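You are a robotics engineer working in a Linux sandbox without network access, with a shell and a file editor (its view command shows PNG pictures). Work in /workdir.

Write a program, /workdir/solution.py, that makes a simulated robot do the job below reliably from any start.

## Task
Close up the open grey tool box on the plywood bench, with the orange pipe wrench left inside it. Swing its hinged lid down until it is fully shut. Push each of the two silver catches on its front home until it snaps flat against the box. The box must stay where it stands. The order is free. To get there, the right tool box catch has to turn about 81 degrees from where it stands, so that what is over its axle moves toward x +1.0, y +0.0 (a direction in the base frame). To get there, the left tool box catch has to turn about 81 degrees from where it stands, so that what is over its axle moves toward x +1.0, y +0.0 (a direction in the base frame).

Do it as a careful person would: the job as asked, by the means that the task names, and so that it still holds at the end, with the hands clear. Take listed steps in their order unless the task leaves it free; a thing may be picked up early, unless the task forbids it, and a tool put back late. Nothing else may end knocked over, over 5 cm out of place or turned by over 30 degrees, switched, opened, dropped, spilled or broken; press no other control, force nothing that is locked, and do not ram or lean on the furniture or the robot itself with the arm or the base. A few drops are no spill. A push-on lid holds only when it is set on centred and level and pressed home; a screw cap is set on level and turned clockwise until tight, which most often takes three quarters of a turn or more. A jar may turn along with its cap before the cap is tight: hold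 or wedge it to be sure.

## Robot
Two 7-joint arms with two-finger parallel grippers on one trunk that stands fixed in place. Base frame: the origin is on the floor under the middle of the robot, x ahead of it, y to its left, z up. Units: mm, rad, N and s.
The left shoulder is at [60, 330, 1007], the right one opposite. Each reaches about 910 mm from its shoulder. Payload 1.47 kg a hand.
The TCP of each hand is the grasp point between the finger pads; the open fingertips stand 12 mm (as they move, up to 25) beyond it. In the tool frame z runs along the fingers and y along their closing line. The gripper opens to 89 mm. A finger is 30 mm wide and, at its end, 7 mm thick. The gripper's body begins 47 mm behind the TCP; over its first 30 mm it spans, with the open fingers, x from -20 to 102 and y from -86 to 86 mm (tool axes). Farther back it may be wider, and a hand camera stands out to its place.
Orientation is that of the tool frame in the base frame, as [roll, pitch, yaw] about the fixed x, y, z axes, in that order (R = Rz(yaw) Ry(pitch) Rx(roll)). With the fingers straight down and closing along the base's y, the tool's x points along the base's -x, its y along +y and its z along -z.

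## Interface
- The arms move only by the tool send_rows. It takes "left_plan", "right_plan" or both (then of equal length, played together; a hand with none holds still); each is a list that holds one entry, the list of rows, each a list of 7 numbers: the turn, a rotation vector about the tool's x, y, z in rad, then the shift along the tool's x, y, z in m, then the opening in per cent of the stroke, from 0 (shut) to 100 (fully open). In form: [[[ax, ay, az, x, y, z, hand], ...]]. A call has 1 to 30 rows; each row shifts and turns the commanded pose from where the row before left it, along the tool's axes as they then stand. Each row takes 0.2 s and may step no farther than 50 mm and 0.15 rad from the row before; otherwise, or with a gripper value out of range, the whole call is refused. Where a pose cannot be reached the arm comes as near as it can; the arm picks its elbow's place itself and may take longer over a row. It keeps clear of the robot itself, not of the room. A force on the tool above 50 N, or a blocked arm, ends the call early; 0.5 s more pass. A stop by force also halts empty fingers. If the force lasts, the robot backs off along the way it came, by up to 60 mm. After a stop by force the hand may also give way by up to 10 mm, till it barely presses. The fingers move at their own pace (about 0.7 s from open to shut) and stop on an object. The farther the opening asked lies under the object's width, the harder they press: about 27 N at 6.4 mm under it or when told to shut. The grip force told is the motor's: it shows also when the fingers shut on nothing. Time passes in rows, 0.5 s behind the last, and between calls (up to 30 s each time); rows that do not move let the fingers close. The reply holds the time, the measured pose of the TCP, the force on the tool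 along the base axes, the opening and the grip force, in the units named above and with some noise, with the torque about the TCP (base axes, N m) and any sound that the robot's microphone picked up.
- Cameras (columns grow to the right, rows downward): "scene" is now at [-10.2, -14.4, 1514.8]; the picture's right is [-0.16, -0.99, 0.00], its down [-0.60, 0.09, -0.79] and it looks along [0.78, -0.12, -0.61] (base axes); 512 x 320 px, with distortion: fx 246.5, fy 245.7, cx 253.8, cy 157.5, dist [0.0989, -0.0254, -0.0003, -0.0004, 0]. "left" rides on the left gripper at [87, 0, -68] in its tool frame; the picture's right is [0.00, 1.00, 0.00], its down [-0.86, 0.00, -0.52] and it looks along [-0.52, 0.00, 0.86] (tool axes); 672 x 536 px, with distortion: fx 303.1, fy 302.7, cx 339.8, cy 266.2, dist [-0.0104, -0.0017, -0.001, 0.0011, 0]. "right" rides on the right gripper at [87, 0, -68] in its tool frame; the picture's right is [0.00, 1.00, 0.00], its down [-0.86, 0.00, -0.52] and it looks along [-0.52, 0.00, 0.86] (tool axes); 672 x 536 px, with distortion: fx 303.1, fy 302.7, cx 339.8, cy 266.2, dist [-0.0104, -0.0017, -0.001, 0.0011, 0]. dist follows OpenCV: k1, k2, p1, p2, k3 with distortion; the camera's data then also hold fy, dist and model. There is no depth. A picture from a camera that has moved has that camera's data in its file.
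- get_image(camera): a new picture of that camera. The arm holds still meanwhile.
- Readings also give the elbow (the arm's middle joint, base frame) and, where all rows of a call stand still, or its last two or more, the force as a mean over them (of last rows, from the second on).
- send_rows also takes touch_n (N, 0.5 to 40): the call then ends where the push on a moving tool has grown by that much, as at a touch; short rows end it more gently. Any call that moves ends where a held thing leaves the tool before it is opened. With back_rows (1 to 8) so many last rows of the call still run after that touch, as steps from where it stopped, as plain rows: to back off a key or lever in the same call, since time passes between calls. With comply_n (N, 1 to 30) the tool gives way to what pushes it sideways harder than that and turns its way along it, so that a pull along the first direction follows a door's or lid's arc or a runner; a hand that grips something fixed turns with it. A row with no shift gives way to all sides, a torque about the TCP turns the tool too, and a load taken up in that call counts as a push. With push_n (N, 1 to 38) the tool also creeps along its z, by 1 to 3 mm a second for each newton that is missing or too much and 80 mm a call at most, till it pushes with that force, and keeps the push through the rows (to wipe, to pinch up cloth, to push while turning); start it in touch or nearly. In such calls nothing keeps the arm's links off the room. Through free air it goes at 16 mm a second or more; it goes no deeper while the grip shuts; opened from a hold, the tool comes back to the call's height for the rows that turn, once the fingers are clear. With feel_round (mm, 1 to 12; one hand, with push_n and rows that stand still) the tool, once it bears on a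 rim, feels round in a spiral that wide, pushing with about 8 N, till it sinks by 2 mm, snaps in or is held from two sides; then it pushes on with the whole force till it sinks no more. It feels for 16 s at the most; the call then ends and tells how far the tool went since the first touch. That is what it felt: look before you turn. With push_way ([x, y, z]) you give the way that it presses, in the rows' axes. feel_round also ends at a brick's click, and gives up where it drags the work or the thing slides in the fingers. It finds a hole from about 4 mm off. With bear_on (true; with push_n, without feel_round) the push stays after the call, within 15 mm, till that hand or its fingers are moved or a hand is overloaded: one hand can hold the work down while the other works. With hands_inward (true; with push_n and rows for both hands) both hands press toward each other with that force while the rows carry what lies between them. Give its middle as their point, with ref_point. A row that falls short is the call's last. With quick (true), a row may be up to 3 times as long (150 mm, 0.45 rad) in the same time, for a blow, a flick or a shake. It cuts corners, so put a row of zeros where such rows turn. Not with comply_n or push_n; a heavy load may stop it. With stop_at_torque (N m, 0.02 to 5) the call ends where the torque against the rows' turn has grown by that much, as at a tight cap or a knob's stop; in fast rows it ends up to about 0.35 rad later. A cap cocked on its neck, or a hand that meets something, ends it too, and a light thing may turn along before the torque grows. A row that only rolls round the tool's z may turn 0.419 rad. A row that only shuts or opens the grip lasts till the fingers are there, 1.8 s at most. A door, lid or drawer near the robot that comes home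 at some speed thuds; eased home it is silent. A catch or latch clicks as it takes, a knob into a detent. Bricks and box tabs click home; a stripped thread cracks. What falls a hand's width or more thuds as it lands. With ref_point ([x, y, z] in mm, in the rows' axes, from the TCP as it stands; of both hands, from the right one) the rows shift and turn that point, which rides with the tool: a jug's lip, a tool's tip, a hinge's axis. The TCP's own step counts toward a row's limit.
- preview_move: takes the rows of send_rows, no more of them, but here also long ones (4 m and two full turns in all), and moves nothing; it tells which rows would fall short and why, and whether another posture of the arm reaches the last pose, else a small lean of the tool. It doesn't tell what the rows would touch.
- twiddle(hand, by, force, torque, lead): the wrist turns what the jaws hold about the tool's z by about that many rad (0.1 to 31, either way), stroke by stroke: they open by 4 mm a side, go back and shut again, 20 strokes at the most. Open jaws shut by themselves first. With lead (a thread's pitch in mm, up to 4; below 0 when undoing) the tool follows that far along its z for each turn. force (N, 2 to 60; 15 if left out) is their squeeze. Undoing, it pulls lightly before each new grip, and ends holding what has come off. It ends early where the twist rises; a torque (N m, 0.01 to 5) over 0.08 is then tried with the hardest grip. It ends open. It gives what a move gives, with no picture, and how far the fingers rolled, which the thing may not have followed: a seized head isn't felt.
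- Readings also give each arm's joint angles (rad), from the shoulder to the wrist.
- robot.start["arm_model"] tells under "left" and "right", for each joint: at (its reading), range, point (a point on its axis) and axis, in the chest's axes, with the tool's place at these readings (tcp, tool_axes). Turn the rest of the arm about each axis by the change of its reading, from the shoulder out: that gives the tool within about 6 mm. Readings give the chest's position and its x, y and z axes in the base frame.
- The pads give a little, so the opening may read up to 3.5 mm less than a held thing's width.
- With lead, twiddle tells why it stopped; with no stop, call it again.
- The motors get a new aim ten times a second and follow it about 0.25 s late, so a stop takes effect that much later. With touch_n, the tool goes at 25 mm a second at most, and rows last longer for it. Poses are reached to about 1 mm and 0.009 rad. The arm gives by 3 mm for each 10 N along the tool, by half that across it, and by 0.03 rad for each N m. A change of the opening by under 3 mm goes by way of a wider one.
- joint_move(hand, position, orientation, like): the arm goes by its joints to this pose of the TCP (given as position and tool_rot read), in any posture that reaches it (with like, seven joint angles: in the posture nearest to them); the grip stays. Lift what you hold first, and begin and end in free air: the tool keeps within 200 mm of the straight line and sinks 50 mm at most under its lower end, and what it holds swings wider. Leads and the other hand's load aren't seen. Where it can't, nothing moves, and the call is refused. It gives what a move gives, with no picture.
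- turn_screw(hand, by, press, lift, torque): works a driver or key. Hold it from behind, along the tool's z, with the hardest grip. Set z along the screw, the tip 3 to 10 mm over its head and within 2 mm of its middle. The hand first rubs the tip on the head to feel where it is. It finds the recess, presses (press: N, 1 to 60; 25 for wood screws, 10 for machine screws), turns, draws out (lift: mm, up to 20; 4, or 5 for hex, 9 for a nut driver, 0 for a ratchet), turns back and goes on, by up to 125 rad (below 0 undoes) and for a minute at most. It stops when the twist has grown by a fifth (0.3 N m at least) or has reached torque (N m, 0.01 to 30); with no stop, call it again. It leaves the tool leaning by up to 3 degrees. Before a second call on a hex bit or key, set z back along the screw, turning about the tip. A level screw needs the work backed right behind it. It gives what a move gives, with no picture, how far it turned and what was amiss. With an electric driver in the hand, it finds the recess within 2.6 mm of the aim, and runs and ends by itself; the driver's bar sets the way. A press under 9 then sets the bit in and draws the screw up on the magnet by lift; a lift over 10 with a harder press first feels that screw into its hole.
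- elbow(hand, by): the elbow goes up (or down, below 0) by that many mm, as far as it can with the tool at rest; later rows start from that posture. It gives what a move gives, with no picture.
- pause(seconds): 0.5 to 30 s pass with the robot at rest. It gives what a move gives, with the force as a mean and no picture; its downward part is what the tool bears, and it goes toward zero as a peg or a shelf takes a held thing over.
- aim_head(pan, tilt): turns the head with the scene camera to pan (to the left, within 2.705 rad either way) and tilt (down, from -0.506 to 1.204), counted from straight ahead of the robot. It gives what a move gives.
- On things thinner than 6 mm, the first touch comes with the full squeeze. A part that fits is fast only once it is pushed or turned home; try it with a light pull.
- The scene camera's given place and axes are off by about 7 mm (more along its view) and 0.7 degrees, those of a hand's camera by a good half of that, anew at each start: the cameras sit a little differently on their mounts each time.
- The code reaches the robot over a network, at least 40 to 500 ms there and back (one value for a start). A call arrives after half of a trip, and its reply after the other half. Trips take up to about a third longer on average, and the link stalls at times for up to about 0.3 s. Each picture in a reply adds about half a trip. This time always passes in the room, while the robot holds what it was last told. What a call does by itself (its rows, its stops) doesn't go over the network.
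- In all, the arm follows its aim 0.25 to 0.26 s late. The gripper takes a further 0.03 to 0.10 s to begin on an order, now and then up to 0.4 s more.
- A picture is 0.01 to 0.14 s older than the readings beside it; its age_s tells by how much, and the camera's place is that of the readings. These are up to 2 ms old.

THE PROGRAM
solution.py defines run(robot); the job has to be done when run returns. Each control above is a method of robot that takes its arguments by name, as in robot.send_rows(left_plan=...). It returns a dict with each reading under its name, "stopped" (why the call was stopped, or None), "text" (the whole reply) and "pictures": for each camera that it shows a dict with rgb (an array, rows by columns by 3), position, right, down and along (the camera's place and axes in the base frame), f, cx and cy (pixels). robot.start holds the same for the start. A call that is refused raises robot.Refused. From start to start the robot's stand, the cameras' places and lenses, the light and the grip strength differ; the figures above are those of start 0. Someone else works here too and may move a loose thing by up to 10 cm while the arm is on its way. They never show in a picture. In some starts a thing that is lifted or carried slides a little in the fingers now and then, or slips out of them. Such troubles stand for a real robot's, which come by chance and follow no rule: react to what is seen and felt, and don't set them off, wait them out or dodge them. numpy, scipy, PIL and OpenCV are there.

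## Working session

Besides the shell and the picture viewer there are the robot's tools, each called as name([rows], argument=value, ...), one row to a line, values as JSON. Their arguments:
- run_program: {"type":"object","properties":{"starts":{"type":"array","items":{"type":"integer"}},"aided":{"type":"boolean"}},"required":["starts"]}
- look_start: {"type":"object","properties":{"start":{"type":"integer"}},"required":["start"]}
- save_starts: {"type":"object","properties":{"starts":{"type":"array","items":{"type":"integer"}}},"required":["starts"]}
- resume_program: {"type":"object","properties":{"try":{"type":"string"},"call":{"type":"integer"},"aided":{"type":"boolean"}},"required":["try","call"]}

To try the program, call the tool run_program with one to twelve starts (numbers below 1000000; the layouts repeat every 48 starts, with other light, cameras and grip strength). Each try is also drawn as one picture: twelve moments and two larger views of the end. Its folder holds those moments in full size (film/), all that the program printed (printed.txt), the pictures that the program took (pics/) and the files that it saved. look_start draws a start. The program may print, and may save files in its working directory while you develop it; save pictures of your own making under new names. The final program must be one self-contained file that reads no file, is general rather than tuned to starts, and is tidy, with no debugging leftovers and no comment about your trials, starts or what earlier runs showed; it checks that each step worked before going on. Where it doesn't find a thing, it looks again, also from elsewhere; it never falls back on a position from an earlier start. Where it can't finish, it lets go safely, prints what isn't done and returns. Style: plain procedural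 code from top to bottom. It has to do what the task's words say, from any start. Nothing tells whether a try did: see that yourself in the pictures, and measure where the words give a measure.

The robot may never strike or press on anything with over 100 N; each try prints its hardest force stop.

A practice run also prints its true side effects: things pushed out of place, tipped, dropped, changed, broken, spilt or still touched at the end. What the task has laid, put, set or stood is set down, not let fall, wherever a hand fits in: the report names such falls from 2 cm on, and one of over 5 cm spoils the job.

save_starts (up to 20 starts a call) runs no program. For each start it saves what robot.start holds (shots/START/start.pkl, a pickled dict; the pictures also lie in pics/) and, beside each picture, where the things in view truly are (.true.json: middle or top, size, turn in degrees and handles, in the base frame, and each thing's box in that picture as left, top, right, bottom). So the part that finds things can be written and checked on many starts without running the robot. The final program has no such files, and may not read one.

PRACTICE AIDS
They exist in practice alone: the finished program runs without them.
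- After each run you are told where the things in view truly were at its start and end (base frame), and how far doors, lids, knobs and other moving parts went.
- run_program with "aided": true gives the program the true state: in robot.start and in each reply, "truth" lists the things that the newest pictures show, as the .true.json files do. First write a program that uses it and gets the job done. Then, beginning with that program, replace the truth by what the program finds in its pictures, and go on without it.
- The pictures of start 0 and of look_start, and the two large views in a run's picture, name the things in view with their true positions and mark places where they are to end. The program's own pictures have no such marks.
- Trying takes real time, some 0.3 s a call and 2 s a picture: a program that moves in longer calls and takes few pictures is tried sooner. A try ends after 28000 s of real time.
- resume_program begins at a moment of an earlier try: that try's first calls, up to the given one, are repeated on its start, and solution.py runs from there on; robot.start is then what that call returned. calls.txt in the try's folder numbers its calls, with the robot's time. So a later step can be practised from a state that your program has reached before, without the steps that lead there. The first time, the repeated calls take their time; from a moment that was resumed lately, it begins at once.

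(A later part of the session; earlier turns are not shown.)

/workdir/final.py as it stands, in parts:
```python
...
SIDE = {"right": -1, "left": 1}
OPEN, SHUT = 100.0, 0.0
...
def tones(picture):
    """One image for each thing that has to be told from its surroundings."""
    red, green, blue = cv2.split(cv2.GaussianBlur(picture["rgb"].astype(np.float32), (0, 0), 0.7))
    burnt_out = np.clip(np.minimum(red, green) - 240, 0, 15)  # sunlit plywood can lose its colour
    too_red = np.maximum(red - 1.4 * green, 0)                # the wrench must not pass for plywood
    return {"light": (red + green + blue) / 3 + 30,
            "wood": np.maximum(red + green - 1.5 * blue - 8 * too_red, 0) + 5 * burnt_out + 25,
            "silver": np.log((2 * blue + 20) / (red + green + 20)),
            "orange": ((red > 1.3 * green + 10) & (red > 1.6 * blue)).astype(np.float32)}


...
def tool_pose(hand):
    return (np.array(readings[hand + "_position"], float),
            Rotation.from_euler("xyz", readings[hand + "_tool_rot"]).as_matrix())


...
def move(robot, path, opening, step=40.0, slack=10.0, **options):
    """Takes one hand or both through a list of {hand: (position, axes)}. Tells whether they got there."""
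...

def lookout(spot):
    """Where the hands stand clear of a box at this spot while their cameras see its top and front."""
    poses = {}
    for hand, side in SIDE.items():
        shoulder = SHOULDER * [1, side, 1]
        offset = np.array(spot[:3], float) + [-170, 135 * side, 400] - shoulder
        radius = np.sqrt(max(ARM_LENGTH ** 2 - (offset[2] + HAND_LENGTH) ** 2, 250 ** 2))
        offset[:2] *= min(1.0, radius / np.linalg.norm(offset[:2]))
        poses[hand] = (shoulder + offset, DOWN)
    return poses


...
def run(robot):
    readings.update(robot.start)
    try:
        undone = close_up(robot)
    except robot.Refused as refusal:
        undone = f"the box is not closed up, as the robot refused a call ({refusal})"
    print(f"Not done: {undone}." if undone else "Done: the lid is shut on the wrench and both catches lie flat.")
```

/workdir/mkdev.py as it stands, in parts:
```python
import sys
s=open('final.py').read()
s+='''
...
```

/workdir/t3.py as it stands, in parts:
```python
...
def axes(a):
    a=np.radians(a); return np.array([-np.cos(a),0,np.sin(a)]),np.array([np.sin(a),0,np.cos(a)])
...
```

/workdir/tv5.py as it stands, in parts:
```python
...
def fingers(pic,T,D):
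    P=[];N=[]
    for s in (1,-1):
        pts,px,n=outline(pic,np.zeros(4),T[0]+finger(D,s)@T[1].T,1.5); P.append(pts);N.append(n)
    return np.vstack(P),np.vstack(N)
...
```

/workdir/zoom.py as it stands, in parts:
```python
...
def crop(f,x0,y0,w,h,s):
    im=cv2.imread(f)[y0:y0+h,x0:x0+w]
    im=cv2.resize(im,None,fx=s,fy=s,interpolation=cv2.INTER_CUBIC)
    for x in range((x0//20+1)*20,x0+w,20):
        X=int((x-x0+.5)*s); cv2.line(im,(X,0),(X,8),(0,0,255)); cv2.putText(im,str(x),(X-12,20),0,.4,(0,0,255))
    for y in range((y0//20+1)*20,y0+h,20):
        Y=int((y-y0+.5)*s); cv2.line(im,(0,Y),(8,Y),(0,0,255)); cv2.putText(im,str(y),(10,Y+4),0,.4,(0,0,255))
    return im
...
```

```bash
cd /workdir; python - <<'E'
s=open('final.py').read()
s=s.replace('''        undone = f"the box is not closed up, as the robot refused a call ({refusal})"
''','''        undone = f"the box is not closed up, as the robot refused a call ({refusal})"
        let_go(robot)
''')
s=s.replace('''def lookout(spot):''','''def let_go(robot):
    """Draws both hands slowly back along their fingers."""
    poses = {hand: tool_pose(hand) for hand in SIDE}
    move(robot, [{hand: (position - 50 * axes[:, 2], axes) for hand, (position, axes) in poses.items()}], SHUT, step=5)


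def lookout(spot):''')
s=s.replace('''    too_red = np.maximum(red - 1.4 * green, 0)                # the''','''    too_red = np.maximum(red - 1.4 * green, 0)                # the''')
open('final.py','w').write(s)
E
cp final.py solution.py; python -m pyflakes solution.py 2>&1 | head; awk 'length>125' solution.py; sed -n 66,185p solution.py; grep -n -i "truth\|open(\|start [0-9]" solution.py
```

```text
python3.13: No module named pyflakes
def lattice(*axes):
    return np.stack(np.meshgrid(*axes), axis=-1).reshape(-1, len(axes)).astype(float)


def solid(sections):
    """The corner points of a solid with rounded rectangular sections."""
    bend = np.radians(np.linspace(0, 90, 5))
    return np.array([[sx * (width - radius + radius * np.cos(a)), sy * (length - radius + radius * np.sin(a)), z]
                     for z, width, length, radius in sections for a in bend for sx in (1, -1) for sy in (1, -1)])


def ranked(score, middle, widths, steps):
    """The points of a grid with these half widths and steps, the best scoring first."""
    points = middle + lattice(*(np.arange(-w, w + s / 2, s) for w, s in zip(widths, steps)))
    scores = np.concatenate([score(points[i:i + 2000]) for i in range(0, len(points), 2000)])
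    return points[np.argsort(-scores)]


DOWN = tool_axes([0, 0, -1], [-1, 0, 0])
BODY = solid(BODY_SECTIONS)
LID = solid(LID_SECTIONS)
SHUT_BOX = np.vstack([BODY, LID])


# ---------------------------------------------------------------- pictures

def project(view, points):
    offset = points - view["position"]
    depth = np.maximum(offset @ view["along"], 1.0)
    x, y = (np.clip(offset @ view[axis] / depth, -1.6, 1.6) for axis in ("right", "down"))
    k1, k2, p1, p2, k3 = view["dist"]
    r2 = x * x + y * y
    gain = 1 + r2 * (k1 + r2 * (k2 + r2 * k3))
    u = view["f"] * (x * gain + 2 * p1 * x * y + p2 * (r2 + 2 * x * x)) + view["cx"]
    v = view["fy"] * (y * gain + p1 * (r2 + 2 * y * y) + 2 * p2 * x * y) + view["cy"]
    return np.stack([u, v], axis=-1) - 0.5


def sample(image, pixels):
    return map_coordinates(image, [pixels[..., 1], pixels[..., 0]], order=1, mode="nearest")


def tones(picture):
    """One image for each thing that has to be told from its surroundings."""
    red, green, blue = cv2.split(cv2.GaussianBlur(picture["rgb"].astype(np.float32), (0, 0), 0.7))
    burnt_out = np.clip(np.minimum(red, green) - 240, 0, 15)  # sunlit plywood can lose its colour
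    too_red = np.maximum(red - 1.4 * green, 0)                # the wrench must not pass for plywood
    return {"light": (red + green + blue) / 3 + 30,
            "wood": np.maximum(red + green - 1.5 * blue - 8 * too_red, 0) + 5 * burnt_out + 25,
            "silver": np.log((2 * blue + 20) / (red + green + 20)),
            "orange": ((red > 1.3 * green + 10) & (red > 1.6 * blue)).astype(np.float32)}


def outline(view, box, corners, spacing=7.0):
    """Points on the outline of a convex part, with their pixels and outward normals in the picture."""
    flat = project({**view, "dist": np.zeros(5)}, in_base(box, corners)).astype(np.float32)
    hull = corners[cv2.convexHull(flat, returnPoints=False)[:, 0]]
    loop = np.vstack([hull, hull[:1]])
    way = np.r_[0, np.cumsum(np.linalg.norm(np.diff(loop, axis=0), axis=1))]
    marks = np.arange(0, way[-1], spacing)
    points, ahead = (np.column_stack([np.interp(marks + d, way, c) for c in loop.T]) for d in (0, 0.5))
    pixels = project(view, in_base(box, points))
    along = project(view, in_base(box, ahead)) - pixels
    return points, pixels, along[:, ::-1] * [1, -1] / (np.linalg.norm(along, axis=1, keepdims=True) + 1e-9)


def contrast(image, pixels, normals):
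    """How much lighter the image is just outside an outline than just inside, from -1 to 1."""
    return np.tanh(2 * np.log(sample(image, pixels + 1.5 * normals) / sample(image, pixels - 1.5 * normals)))


def trued_by_fingers(view, hand):
    """Corrects a hand camera's place by where the open fingertips appear in its picture."""
    position, axes = tool_pose(hand)
    tip = np.vstack([lattice([-13.6, 13.6], [44.4, 51.2], [10.5]), lattice([-15, 15], [44.4, 51.2], [9.1, -5.5]),
                     [[-15, 44.4, -23.5]]])
    fingers = [outline(view, np.zeros(4), position + (tip * [1, side, 1]) @ axes.T, 2.0) for side in (1, -1)]
    points, _, normals = (np.vstack(part) for part in zip(*fingers))
    shift = np.zeros(3)
    for width, step in ((14, 1.4), (2, 0.5), (0.5, 0.25)):
        shift = ranked(lambda shifts: contrast(view["light"], project(view, points - shifts[:, None]), normals).mean(1),
                       shift, [width] * 3, [step] * 3)[0]
    return {**view, "position": view["position"] + shift}


def take_view(robot, camera):
    picture = robot.get_image(camera=camera)["pictures"][camera]
    view = {**picture, **tones(picture)}
    return trued_by_fingers(view, camera) if camera in SIDE else view


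# ---------------------------------------------------------------- finding the box

def rough_places(views, shape, middle, widths):
    """The three places in this region where a grey thing of this shape best shows plywood before it and at its ends."""
    top = shape[:, 2].max() - 8
    row, ends = np.linspace(-160, 160, 5), [-80, -20, 40]
    borders = [(lattice([-100], row, [30]), lattice([-118], row, [0])),
               (lattice([-100], row, [70]), lattice([-165], row, [0]))]
    borders += [(lattice(ends, [182 * side], [top]), lattice(ends, [218 * side], [top])) for side in (1, -1)]
    images = [(view, cv2.GaussianBlur(np.log(view["wood"]), (0, 0), 3)) for view in views.values()]

    def score(boxes):
        steps = [sum(sample(image, project(view, in_base(boxes, outside))).mean(1)
                     - sample(image, project(view, in_base(boxes, inside))).mean(1) for view, image in images)
                 for inside, outside in borders]
        return np.min(steps, axis=0) + np.mean(steps, axis=0)

    boxes, places = ranked(score, middle, widths, [25, 25, 40, 12]), []
    for _ in range(3):
        places.append(ranked(score, boxes[0], np.minimum(widths, [40, 24, 40, 9]), [8, 8, 10, 3])[0])
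        boxes = boxes[np.linalg.norm(boxes[:, :2] - boxes[0, :2], axis=1) > 80]
    return places


def nearest_edges(view, box, shape, reach):
    """Pairs each outline point with the step from grey to plywood that lies within reach pixels of it."""
    points, pixels, normals = outline(view, box, shape)
    offsets = np.arange(-reach, reach + 0.1, 0.25)
    inner, outer = (sample(view["wood"], pixels[:, None] + normals[:, None] * (offsets[:, None] + d)) for d in (-1.2, 1.2))
```

run_program(starts=[200,201,202,203,204,205,206,207,208,209,210,211])

```text
start 200: the program ran to its end; ended at 156 s after 48 calls; force stops 0; side effects: none; picture: runs/018_start200/film.png
truly, at the start (base frame, mm): tool box lid middle [774.0, 10.0, 979.0], turned to 105.0 degrees (shut 0.0, open 105.0); right tool box catch middle [463.0, -102.0, 858.0], turned to 72.7 degrees (shut 0.0, open 110.0); left tool box catch middle [463.0, 122.0, 858.0], turned to 72.7 degrees (shut 0.0, open 110.0)
truly, at the end (base frame, mm): tool box lid middle [597.0, 10.0, 926.0], turned to -0.0 degrees (shut 0.0, open 105.0); right tool box catch middle [489.0, -102.0, 882.0], turned to 0.0 degrees (shut 0.0, open 110.0); left tool box catch middle [489.0, 122.0, 882.0], turned to 0.1 degrees (shut 0.0, open 110.0); tool box middle [600.0, 10.0, 821.0], turned -90.0 degrees
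truly, parts that move: tool box lid turns from 0 (shut) to 105 (open) degrees: 105 at the start, -0 to 105 on the way, -0 at the end; right tool box catch turns from 0 (shut) to 110 (open) degrees: 72.7 at the start, 0 to 73.1 on the way, 0 at the end; left tool box catch turns from 0 (shut) to 110 (open) degrees: 72.7 at the start, 0.1 to 73.2 on the way, 0.1 at the end; red supply valve lever turns from 0 (shut) to 90 (open) degrees: 0 at the start, 0 to 0 on the way, 0 at the end; ratchet square drive turns from 0 (shut) to 360 (open) degrees: -0 at the start, -0 to -0 on the way, -0 at the end; blue bleed cock turns from 0 (shut) to 90 (open) degrees: 0 at the start, 0 to 0 on the way, 0 at the end; pipe repair clamp sprung half turns from 0 (shut) to 60 (open) degrees: 16.4 at the start, 16.4 to 16.4 on the way, 16.4 at the end
Done: the lid is shut on the wrench and both catches lie flat.

start 201: the program ran to its end; ended at 137 s after 49 calls; force stops 0; side effects: none; picture: runs/018_start201/film.png
truly, at the start (base frame, mm): tool box lid middle [724.0, 10.0, 979.0], turned to 105.0 degrees (shut 0.0, open 105.0); right tool box catch middle [413.0, -102.0, 858.0], turned to 72.7 degrees (shut 0.0, open 110.0); left tool box catch middle [413.0, 122.0, 858.0], turned to 72.7 degrees (shut 0.0, open 110.0)
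truly, at the end (base frame, mm): tool box lid middle [547.0, 10.0, 926.0], turned to -0.0 degrees (shut 0.0, open 105.0); right tool box catch middle [439.0, -102.0, 882.0], turned to 0.0 degrees (shut 0.0, open 110.0); left tool box catch middle [439.0, 122.0, 882.0], turned to 0.1 degrees (shut 0.0, open 110.0); tool box middle [550.0, 10.0, 821.0], turned -90.0 degrees
truly, parts that move: tool box lid turns from 0 (shut) to 105 (open) degrees: 105 at the start, -0 to 105 on the way, -0 at the end; right tool box catch turns from 0 (shut) to 110 (open) degrees: 72.7 at the start, 0 to 73 on the way, 0 at the end; left tool box catch turns from 0 (shut) to 110 (open) degrees: 72.7 at the start, 0.1 to 73.2 on the way, 0.1 at the end; red supply valve lever turns from 0 (shut) to 90 (open) degrees: 0 at the start, 0 to 0 on the way, 0 at the end; ratchet square drive turns from 0 (shut) to 360 (open) degrees: -0 at the start, -0 to -0 on the way, -0 at the end; blue bleed cock turns from 0 (shut) to 90 (open) degrees: 0 at the start, 0 to 0 on the way, 0 at the end; pipe repair clamp sprung half turns from 0 (shut) to 60 (open) degrees: 16.4 at the start, 16.4 to 16.4 on the way, 16.4 at the end
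Done: the lid is shut on the wrench and both catches lie flat.

start 202: the program ran to its end; ended at 161 s after 49 calls; force stops 0; side effects: none; picture: runs/018_start202/film.png
truly, at the start (base frame, mm): tool box lid middle [824.0, 60.0, 979.0], turned to 105.0 degrees (shut 0.0, open 105.0); right tool box catch middle [513.0, -52.0, 858.0], turned to 72.7 degrees (shut 0.0, open 110.0); left tool box catch middle [513.0, 172.0, 858.0], turned to 72.7 degrees (shut 0.0, open 110.0)
truly, at the end (base frame, mm): tool box lid middle [647.0, 60.0, 926.0], turned to -0.0 degrees (shut 0.0, open 105.0); right tool box catch middle [539.0, -52.0, 882.0], turned to 0.0 degrees (shut 0.0, open 110.0); left tool box catch middle [539.0, 172.0, 882.0], turned to 0.1 degrees (shut 0.0, open 110.0); tool box middle [650.0, 60.0, 821.0], turned -90.0 degrees
truly, parts that move: tool box lid turns from 0 (shut) to 105 (open) degrees: 105 at the start, -0 to 105 on the way, -0 at the end; right tool box catch turns from 0 (shut) to 110 (open) degrees: 72.7 at the start, 0 to 73.1 on the way, 0 at the end; left tool box catch turns from 0 (shut) to 110 (open) degrees: 72.7 at the start, 0.1 to 73.2 on the way, 0.1 at the end; red supply valve lever turns from 0 (shut) to 90 (open) degrees: 0 at the start, 0 to 0 on the way, 0 at the end; ratchet square drive turns from 0 (shut) to 360 (open) degrees: -0 at the start, -0 to -0 on the way, -0 at the end; blue bleed cock turns from 0 (shut) to 90 (open) degrees: 0 at the start, 0 to 0 on the way, 0 at the end; pipe repair clamp sprung half turns from 0 (shut) to 60 (open) degrees: 16.4 at the start, 16.4 to 16.4 on the way, 16.4 at the end
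Done: the lid is shut on the wrench and both catches lie flat.

start 203: the program ran to its end; ended at 144 s after 49 calls; force stops 0; side effects: none; picture: runs/018_start203/film.png
truly, at the start (base frame, mm): tool box lid middle [774.0, 60.0, 979.0], turned to 105.0 degrees (shut 0.0, open 105.0); right tool box catch middle [463.0, -52.0, 858.0], turned to 72.7 degrees (shut 0.0, open 110.0); left tool box catch middle [463.0, 172.0, 858.0], turned to 72.7 degrees (shut 0.0, open 110.0)
truly, at the end (base frame, mm): tool box lid middle [597.0, 60.0, 926.0], turned to -0.0 degrees (shut 0.0, open 105.0); right tool box catch middle [489.0, -52.0, 882.0], turned to 0.0 degrees (shut 0.0, open 110.0); left tool box catch middle [489.0, 172.0, 882.0], turned to 0.1 degrees (shut 0.0, open 110.0); tool box middle [600.0, 60.0, 821.0], turned -90.0 degrees
truly, parts that move: tool box lid turns from 0 (shut) to 105 (open) degrees: 105 at the start, -0 to 105 on the way, -0 at the end; right tool box catch turns from 0 (shut) to 110 (open) degrees: 72.7 at the start, 0 to 73 on the way, 0 at the end; left tool box catch turns from 0 (shut) to 110 (open) degrees: 72.7 at the start, 0.1 to 73.2 on the way, 0.1 at the end; red supply valve lever turns from 0 (shut) to 90 (open) degrees: 0 at the start, 0 to 0 on the way, 0 at the end; ratchet square drive turns from 0 (shut) to 360 (open) degrees: -0 at the start, -0 to -0 on the way, -0 at the end; blue bleed cock turns from 0 (shut) to 90 (open) degrees: 0 at the start, 0 to 0 on the way, 0 at the end; pipe repair clamp sprung half turns from 0 (shut) to 60 (open) degrees: 16.4 at the start, 16.4 to 16.4 on the way, 16.4 at the end
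Done: the lid is shut on the wrench and both catches lie flat.

start 204: the program ran to its end; ended at 149 s after 49 calls; force stops 0; side effects: none; picture: runs/018_start204/film.png
truly, at the start (base frame, mm): tool box lid middle [824.0, 10.0, 979.0], turned to 105.0 degrees (shut 0.0, open 105.0); right tool box catch middle [513.0, -102.0, 858.0], turned to 72.7 degrees (shut 0.0, open 110.0); left tool box catch middle [513.0, 122.0, 858.0], turned to 72.7 degrees (shut 0.0, open 110.0)
truly, at the end (base frame, mm): tool box lid middle [646.0, 10.0, 926.0], turned to -0.0 degrees (shut 0.0, open 105.0); right tool box catch middle [539.0, -102.0, 882.0], turned to 0.0 degrees (shut 0.0, open 110.0); left tool box catch middle [539.0, 122.0, 882.0], turned to 0.1 degrees (shut 0.0, open 110.0); tool box middle [650.0, 10.0, 821.0], turned -90.0 degrees
truly, parts that move: tool box lid turns from 0 (shut) to 105 (open) degrees: 105 at the start, -0 to 105 on the way, -0 at the end; right tool box catch turns from 0 (shut) to 110 (open) degrees: 72.7 at the start, 0 to 73.1 on the way, 0 at the end; left tool box catch turns from 0 (shut) to 110 (open) degrees: 72.7 at the start, 0.1 to 73.2 on the way, 0.1 at the end; red supply valve lever turns from 0 (shut) to 90 (open) degrees: 0 at the start, 0 to 0 on the way, 0 at the end; ratchet square drive turns from 0 (shut) to 360 (open) degrees: -0 at the start, -0 to -0 on the way, -0 at the end; blue bleed cock turns from 0 (shut) to 90 (open) degrees: 0 at the start, 0 to 0 on the way, 0 at the end; pipe repair clamp sprung half turns from 0 (shut) to 60 (open) degrees: 16.4 at the start, 16.4 to 16.4 on the way, 16.4 at the end
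Done: the lid is shut on the wrench and both catches lie flat.

start 205: the program ran to its end; ended at 150 s after 49 calls; force stops 0; side effects: none; picture: runs/018_start205/film.png
truly, at the start (base frame, mm): tool box lid middle [774.0, 10.0, 979.0], turned to 105.0 degrees (shut 0.0, open 105.0); right tool box catch middle [463.0, -102.0, 858.0], turned to 72.7 degrees (shut 0.0, open 110.0); left tool box catch middle [463.0, 122.0, 858.0], turned to 72.7 degrees (shut 0.0, open 110.0)
truly, at the end (base frame, mm): tool box lid middle [597.0, 10.0, 926.0], turned to -0.0 degrees (shut 0.0, open 105.0); right tool box catch middle [489.0, -102.0, 882.0], turned to 0.0 degrees (shut 0.0, open 110.0); left tool box catch middle [489.0, 122.0, 882.0], turned to 0.1 degrees (shut 0.0, open 110.0); tool box middle [600.0, 10.0, 821.0], turned -90.0 degrees
truly, parts that move: tool box lid turns from 0 (shut) to 105 (open) degrees: 105 at the start, -0 to 105 on the way, -0 at the end; right tool box catch turns from 0 (shut) to 110 (open) degrees: 72.7 at the start, 0 to 73.1 on the way, 0 at the end; left tool box catch turns from 0 (shut) to 110 (open) degrees: 72.7 at the start, 0.1 to 73.2 on the way, 0.1 at the end; red supply valve lever turns from 0 (shut) to 90 (open) degrees: 0 at the start, 0 to 0 on the way, 0 at the end; ratchet square drive turns from 0 (shut) to 360 (open) degrees: -0 at the start, -0 to -0 on the way, -0 at the end; blue bleed cock turns from 0 (shut) to 90 (open) degrees: 0 at the start, 0 to 0 on the way, 0 at the end; pipe repair clamp sprung half turns from 0 (shut) to 60 (open) degrees: 16.4 at the start, 16.4 to 16.4 on the way, 16.4 at the end
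Done: the lid is shut on the wrench and both catches lie flat.

start 206: the program ran to its end; ended at 150 s after 48 calls; force stops 0; side effects: none; picture: runs/018_start206/film.png
truly, at the start (base frame, mm): tool box lid middle [724.0, 10.0, 979.0], turned to 105.0 degrees (shut 0.0, open 105.0); right tool box catch middle [413.0, -102.0, 858.0], turned to 72.7 degrees (shut 0.0, open 110.0); left tool box catch middle [413.0, 122.0, 858.0], turned to 72.7 degrees (shut 0.0, open 110.0)
truly, at the end (base frame, mm): tool box lid middle [547.0, 10.0, 926.0], turned to -0.0 degrees (shut 0.0, open 105.0); right tool box catch middle [439.0, -102.0, 882.0], turned to 0.0 degrees (shut 0.0, open 110.0); left tool box catch middle [439.0, 122.0, 882.0], turned to 0.1 degrees (shut 0.0, open 110.0); tool box middle [550.0, 10.0, 821.0], turned -90.0 degrees
truly, parts that move: tool box lid turns from 0 (shut) to 105 (open) degrees: 105 at the start, -0 to 105 on the way, -0 at the end; right tool box catch turns from 0 (shut) to 110 (open) degrees: 72.7 at the start, 0 to 73.1 on the way, 0 at the end; left tool box catch turns from 0 (shut) to 110 (open) degrees: 72.7 at the start, 0.1 to 73.2 on the way, 0.1 at the end; red supply valve lever turns from 0 (shut) to 90 (open) degrees: 0 at the start, 0 to 0 on the way, 0 at the end; ratchet square drive turns from 0 (shut) to 360 (open) degrees: -0 at the start, -0 to -0 on the way, -0 at the end; blue bleed cock turns from 0 (shut) to 90 (open) degrees: 0 at the start, 0 to 0 on the way, 0 at the end; pipe repair clamp sprung half turns from 0 (shut) to 60 (open) degrees: 16.4 at the start, 16.4 to 16.4 on the way, 16.4 at the end
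Done: the lid is shut on the wrench and both catches lie flat.

start 207: the program ran to its end; ended at 166 s after 49 calls; force stops 0; side effects: none; picture: runs/018_start207/film.png
truly, at the start (base frame, mm): tool box lid middle [824.0, 60.0, 979.0], turned to 105.0 degrees (shut 0.0, open 105.0); right tool box catch middle [513.0, -52.0, 858.0], turned to 72.7 degrees (shut 0.0, open 110.0); left tool box catch middle [513.0, 172.0, 858.0], turned to 72.7 degrees (shut 0.0, open 110.0)
truly, at the end (base frame, mm): tool box lid middle [647.0, 60.0, 926.0], turned to -0.0 degrees (shut 0.0, open 105.0); right tool box catch middle [539.0, -52.0, 882.0], turned to 0.0 degrees (shut 0.0, open 110.0); left tool box catch middle [539.0, 172.0, 882.0], turned to 0.1 degrees (shut 0.0, open 110.0); tool box middle [650.0, 60.0, 821.0], turned -90.0 degrees
truly, parts that move: tool box lid turns from 0 (shut) to 105 (open) degrees: 105 at the start, -0 to 105 on the way, -0 at the end; right tool box catch turns from 0 (shut) to 110 (open) degrees: 72.7 at the start, 0 to 73.1 on the way, 0 at the end; left tool box catch turns from 0 (shut) to 110 (open) degrees: 72.7 at the start, 0.1 to 73.3 on the way, 0.1 at the end; red supply valve lever turns from 0 (shut) to 90 (open) degrees: 0 at the start, 0 to 0 on the way, 0 at the end; ratchet square drive turns from 0 (shut) to 360 (open) degrees: -0 at the start, -0 to -0 on the way, -0 at the end; blue bleed cock turns from 0 (shut) to 90 (open) degrees: 0 at the start, 0 to 0 on the way, 0 at the end; pipe repair clamp sprung half turns from 0 (shut) to 60 (open) degrees: 16.4 at the start, 16.4 to 16.4 on the way, 16.4 at the end
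Done: the lid is shut on the wrench and both catches lie flat.

start 208: the program ran to its end; ended at 155 s after 50 calls; force stops 0; side effects: none; picture: runs/018_start208/film.png
truly, at the start (base frame, mm): tool box lid middle [774.0, 60.0, 979.0], turned to 105.0 degrees (shut 0.0, open 105.0); right tool box catch middle [463.0, -52.0, 858.0], turned to 72.7 degrees (shut 0.0, open 110.0); left tool box catch middle [463.0, 172.0, 858.0], turned to 72.7 degrees (shut 0.0, open 110.0)
truly, at the end (base frame, mm): tool box lid middle [597.0, 60.0, 926.0], turned to -0.0 degrees (shut 0.0, open 105.0); right tool box catch middle [489.0, -52.0, 882.0], turned to 0.0 degrees (shut 0.0, open 110.0); left tool box catch middle [489.0, 172.0, 882.0], turned to 0.1 degrees (shut 0.0, open 110.0); tool box middle [600.0, 60.0, 821.0], turned -90.0 degrees
truly, parts that move: tool box lid turns from 0 (shut) to 105 (open) degrees: 105 at the start, -0 to 105 on the way, -0 at the end; right tool box catch turns from 0 (shut) to 110 (open) degrees: 72.7 at the start, 0 to 73.1 on the way, 0 at the end; left tool box catch turns from 0 (shut) to 110 (open) degrees: 72.7 at the start, 0.1 to 73.2 on the way, 0.1 at the end; red supply valve lever turns from 0 (shut) to 90 (open) degrees: 0 at the start, 0 to 0 on the way, 0 at the end; ratchet square drive turns from 0 (shut) to 360 (open) degrees: -0 at the start, -0 to -0 on the way, -0 at the end; blue bleed cock turns from 0 (shut) to 90 (open) degrees: 0 at the start, 0 to 0 on the way, 0 at the end; pipe repair clamp sprung half turns from 0 (shut) to 60 (open) degrees: 16.4 at the start, 16.4 to 16.4 on the way, 16.4 at the end
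Done: the lid is shut on the wrench and both catches lie flat.

start 209: the program ran to its end; ended at 154 s after 50 calls; force stops 0; side effects: none; picture: runs/018_start209/film.png
truly, at the start (base frame, mm): tool box lid middle [824.0, 10.0, 979.0], turned to 105.0 degrees (shut 0.0, open 105.0); right tool box catch middle [513.0, -102.0, 858.0], turned to 72.7 degrees (shut 0.0, open 110.0); left tool box catch middle [513.0, 122.0, 858.0], turned to 72.7 degrees (shut 0.0, open 110.0)
truly, at the end (base frame, mm): tool box lid middle [646.0, 10.0, 926.0], turned to -0.0 degrees (shut 0.0, open 105.0); right tool box catch middle [539.0, -102.0, 882.0], turned to 0.0 degrees (shut 0.0, open 110.0); left tool box catch middle [539.0, 122.0, 882.0], turned to 0.1 degrees (shut 0.0, open 110.0); tool box middle [650.0, 10.0, 821.0], turned -90.0 degrees
truly, parts that move: tool box lid turns from 0 (shut) to 105 (open) degrees: 105 at the start, -0 to 105 on the way, -0 at the end; right tool box catch turns from 0 (shut) to 110 (open) degrees: 72.7 at the start, 0 to 73.1 on the way, 0 at the end; left tool box catch turns from 0 (shut) to 110 (open) degrees: 72.7 at the start, 0.1 to 73.2 on the way, 0.1 at the end; red supply valve lever turns from 0 (shut) to 90 (open) degrees: 0 at the start, 0 to 0 on the way, 0 at the end; ratchet square drive turns from 0 (shut) to 360 (open) degrees: -0 at the start, -0 to -0 on the way, -0 at the end; blue bleed cock turns from 0 (shut) to 90 (open) degrees: 0 at the start, 0 to 0 on the way, 0 at the end; pipe repair clamp sprung half turns from 0 (shut) to 60 (open) degrees: 16.4 at the start, 16.4 to 16.4 on the way, 16.4 at the end
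Done: the lid is shut on the wrench and both catches lie flat.

start 210: the program ran to its end; ended at 153 s after 49 calls; force stops 0; side effects: none; picture: runs/018_start210/film.png
truly, at the start (base frame, mm): tool box lid middle [774.0, 10.0, 979.0], turned to 105.0 degrees (shut 0.0, open 105.0); right tool box catch middle [463.0, -102.0, 858.0], turned to 72.7 degrees (shut 0.0, open 110.0); left tool box catch middle [463.0, 122.0, 858.0], turned to 72.7 degrees (shut 0.0, open 110.0)
truly, at the end (base frame, mm): tool box lid middle [597.0, 10.0, 926.0], turned to -0.0 degrees (shut 0.0, open 105.0); right tool box catch middle [489.0, -102.0, 882.0], turned to 0.0 degrees (shut 0.0, open 110.0); left tool box catch middle [489.0, 122.0, 882.0], turned to 0.1 degrees (shut 0.0, open 110.0); tool box middle [600.0, 10.0, 821.0], turned -90.0 degrees
truly, parts that move: tool box lid turns from 0 (shut) to 105 (open) degrees: 105 at the start, -0 to 105 on the way, -0 at the end; right tool box catch turns from 0 (shut) to 110 (open) degrees: 72.7 at the start, 0 to 73.1 on the way, 0 at the end; left tool box catch turns from 0 (shut) to 110 (open) degrees: 72.7 at the start, 0.1 to 73.2 on the way, 0.1 at the end; red supply valve lever turns from 0 (shut) to 90 (open) degrees: 0 at the start, 0 to 0 on the way, 0 at the end; ratchet square drive turns from 0 (shut) to 360 (open) degrees: -0 at the start, -0 to -0 on the way, -0 at the end; blue bleed cock turns from 0 (shut) to 90 (open) degrees: 0 at the start, 0 to 0 on the way, 0 at the end; pipe repair clamp sprung half turns from 0 (shut) to 60 (open) degrees: 16.4 at the start, 16.4 to 16.4 on the way, 16.4 at the end
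Done: the lid is shut on the wrench and both catches lie flat.

start 211: the program ran to its end; ended at 154 s after 49 calls; force stops 0; side effects: none; picture: runs/018_start211/film.png
truly, at the start (base frame, mm): tool box lid middle [724.0, 10.0, 979.0], turned to 105.0 degrees (shut 0.0, open 105.0); right tool box catch middle [413.0, -102.0, 858.0], turned to 72.7 degrees (shut 0.0, open 110.0); left tool box catch middle [413.0, 122.0, 858.0], turned to 72.7 degrees (shut 0.0, open 110.0)
truly, at the end (base frame, mm): tool box lid middle [547.0, 10.0, 926.0], turned to -0.0 degrees (shut 0.0, open 105.0); right tool box catch middle [439.0, -102.0, 882.0], turned to 0.0 degrees (shut 0.0, open 110.0); left tool box catch middle [439.0, 122.0, 882.0], turned to 0.1 degrees (shut 0.0, open 110.0); tool box middle [550.0, 10.0, 821.0], turned -90.0 degrees
truly, parts that move: tool box lid turns from 0 (shut) to 105 (open) degrees: 105 at the start, -0 to 105 on the way, -0 at the end; right tool box catch turns from 0 (shut) to 110 (open) degrees: 72.7 at the start, 0 to 73.1 on the way, 0 at the end; left tool box catch turns from 0 (shut) to 110 (open) degrees: 72.7 at the start, 0.1 to 73.2 on the way, 0.1 at the end; red supply valve lever turns from 0 (shut) to 90 (open) degrees: 0 at the start, 0 to 0 on the way, 0 at the end; ratchet square drive turns from 0 (shut) to 360 (open) degrees: -0 at the start, -0 to -0 on the way, -0 at the end; blue bleed cock turns from 0 (shut) to 90 (open) degrees: 0 at the start, 0 to 0 on the way, 0 at the end; pipe repair clamp sprung half turns from 0 (shut) to 60 (open) degrees: 16.4 at the start, 16.4 to 16.4 on the way, 16.4 at the end
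Done: the lid is shut on the wrench and both catches lie flat.
```

View /workdir/runs/018_start207/film.png

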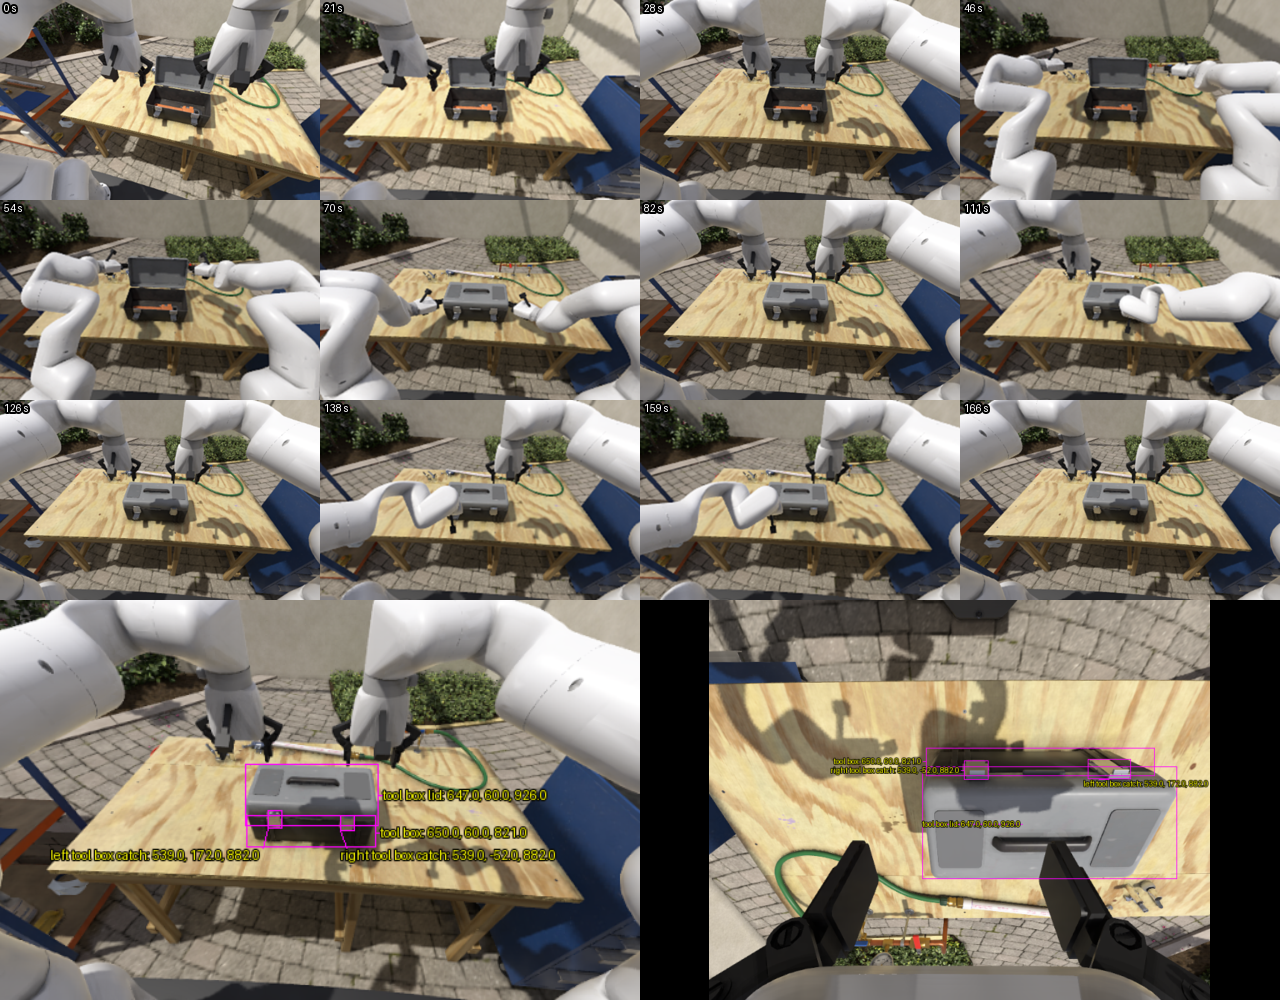

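```bash
cd /workdir; python -c "
from PIL import Image
import glob
W=Image.new('RGB',(4*500,3*330))
for i,d in enumerate(sorted(glob.glob('runs/018_start*'))):
    f=sorted(glob.glob(d+'/pics/*_left.png'))[-1]
    W.paste(Image.open(f).convert('RGB').crop((0,110,500,440)),((i%4)*500,(i//4)*330))
W.save('m.png')
"; cat runs/018_start*/printed.txt | sort | uniq -c; cmp final.py solution.py && echo same
```

```text
     12 Done: the lid is shut on the wrench and both catches lie flat.
same
```

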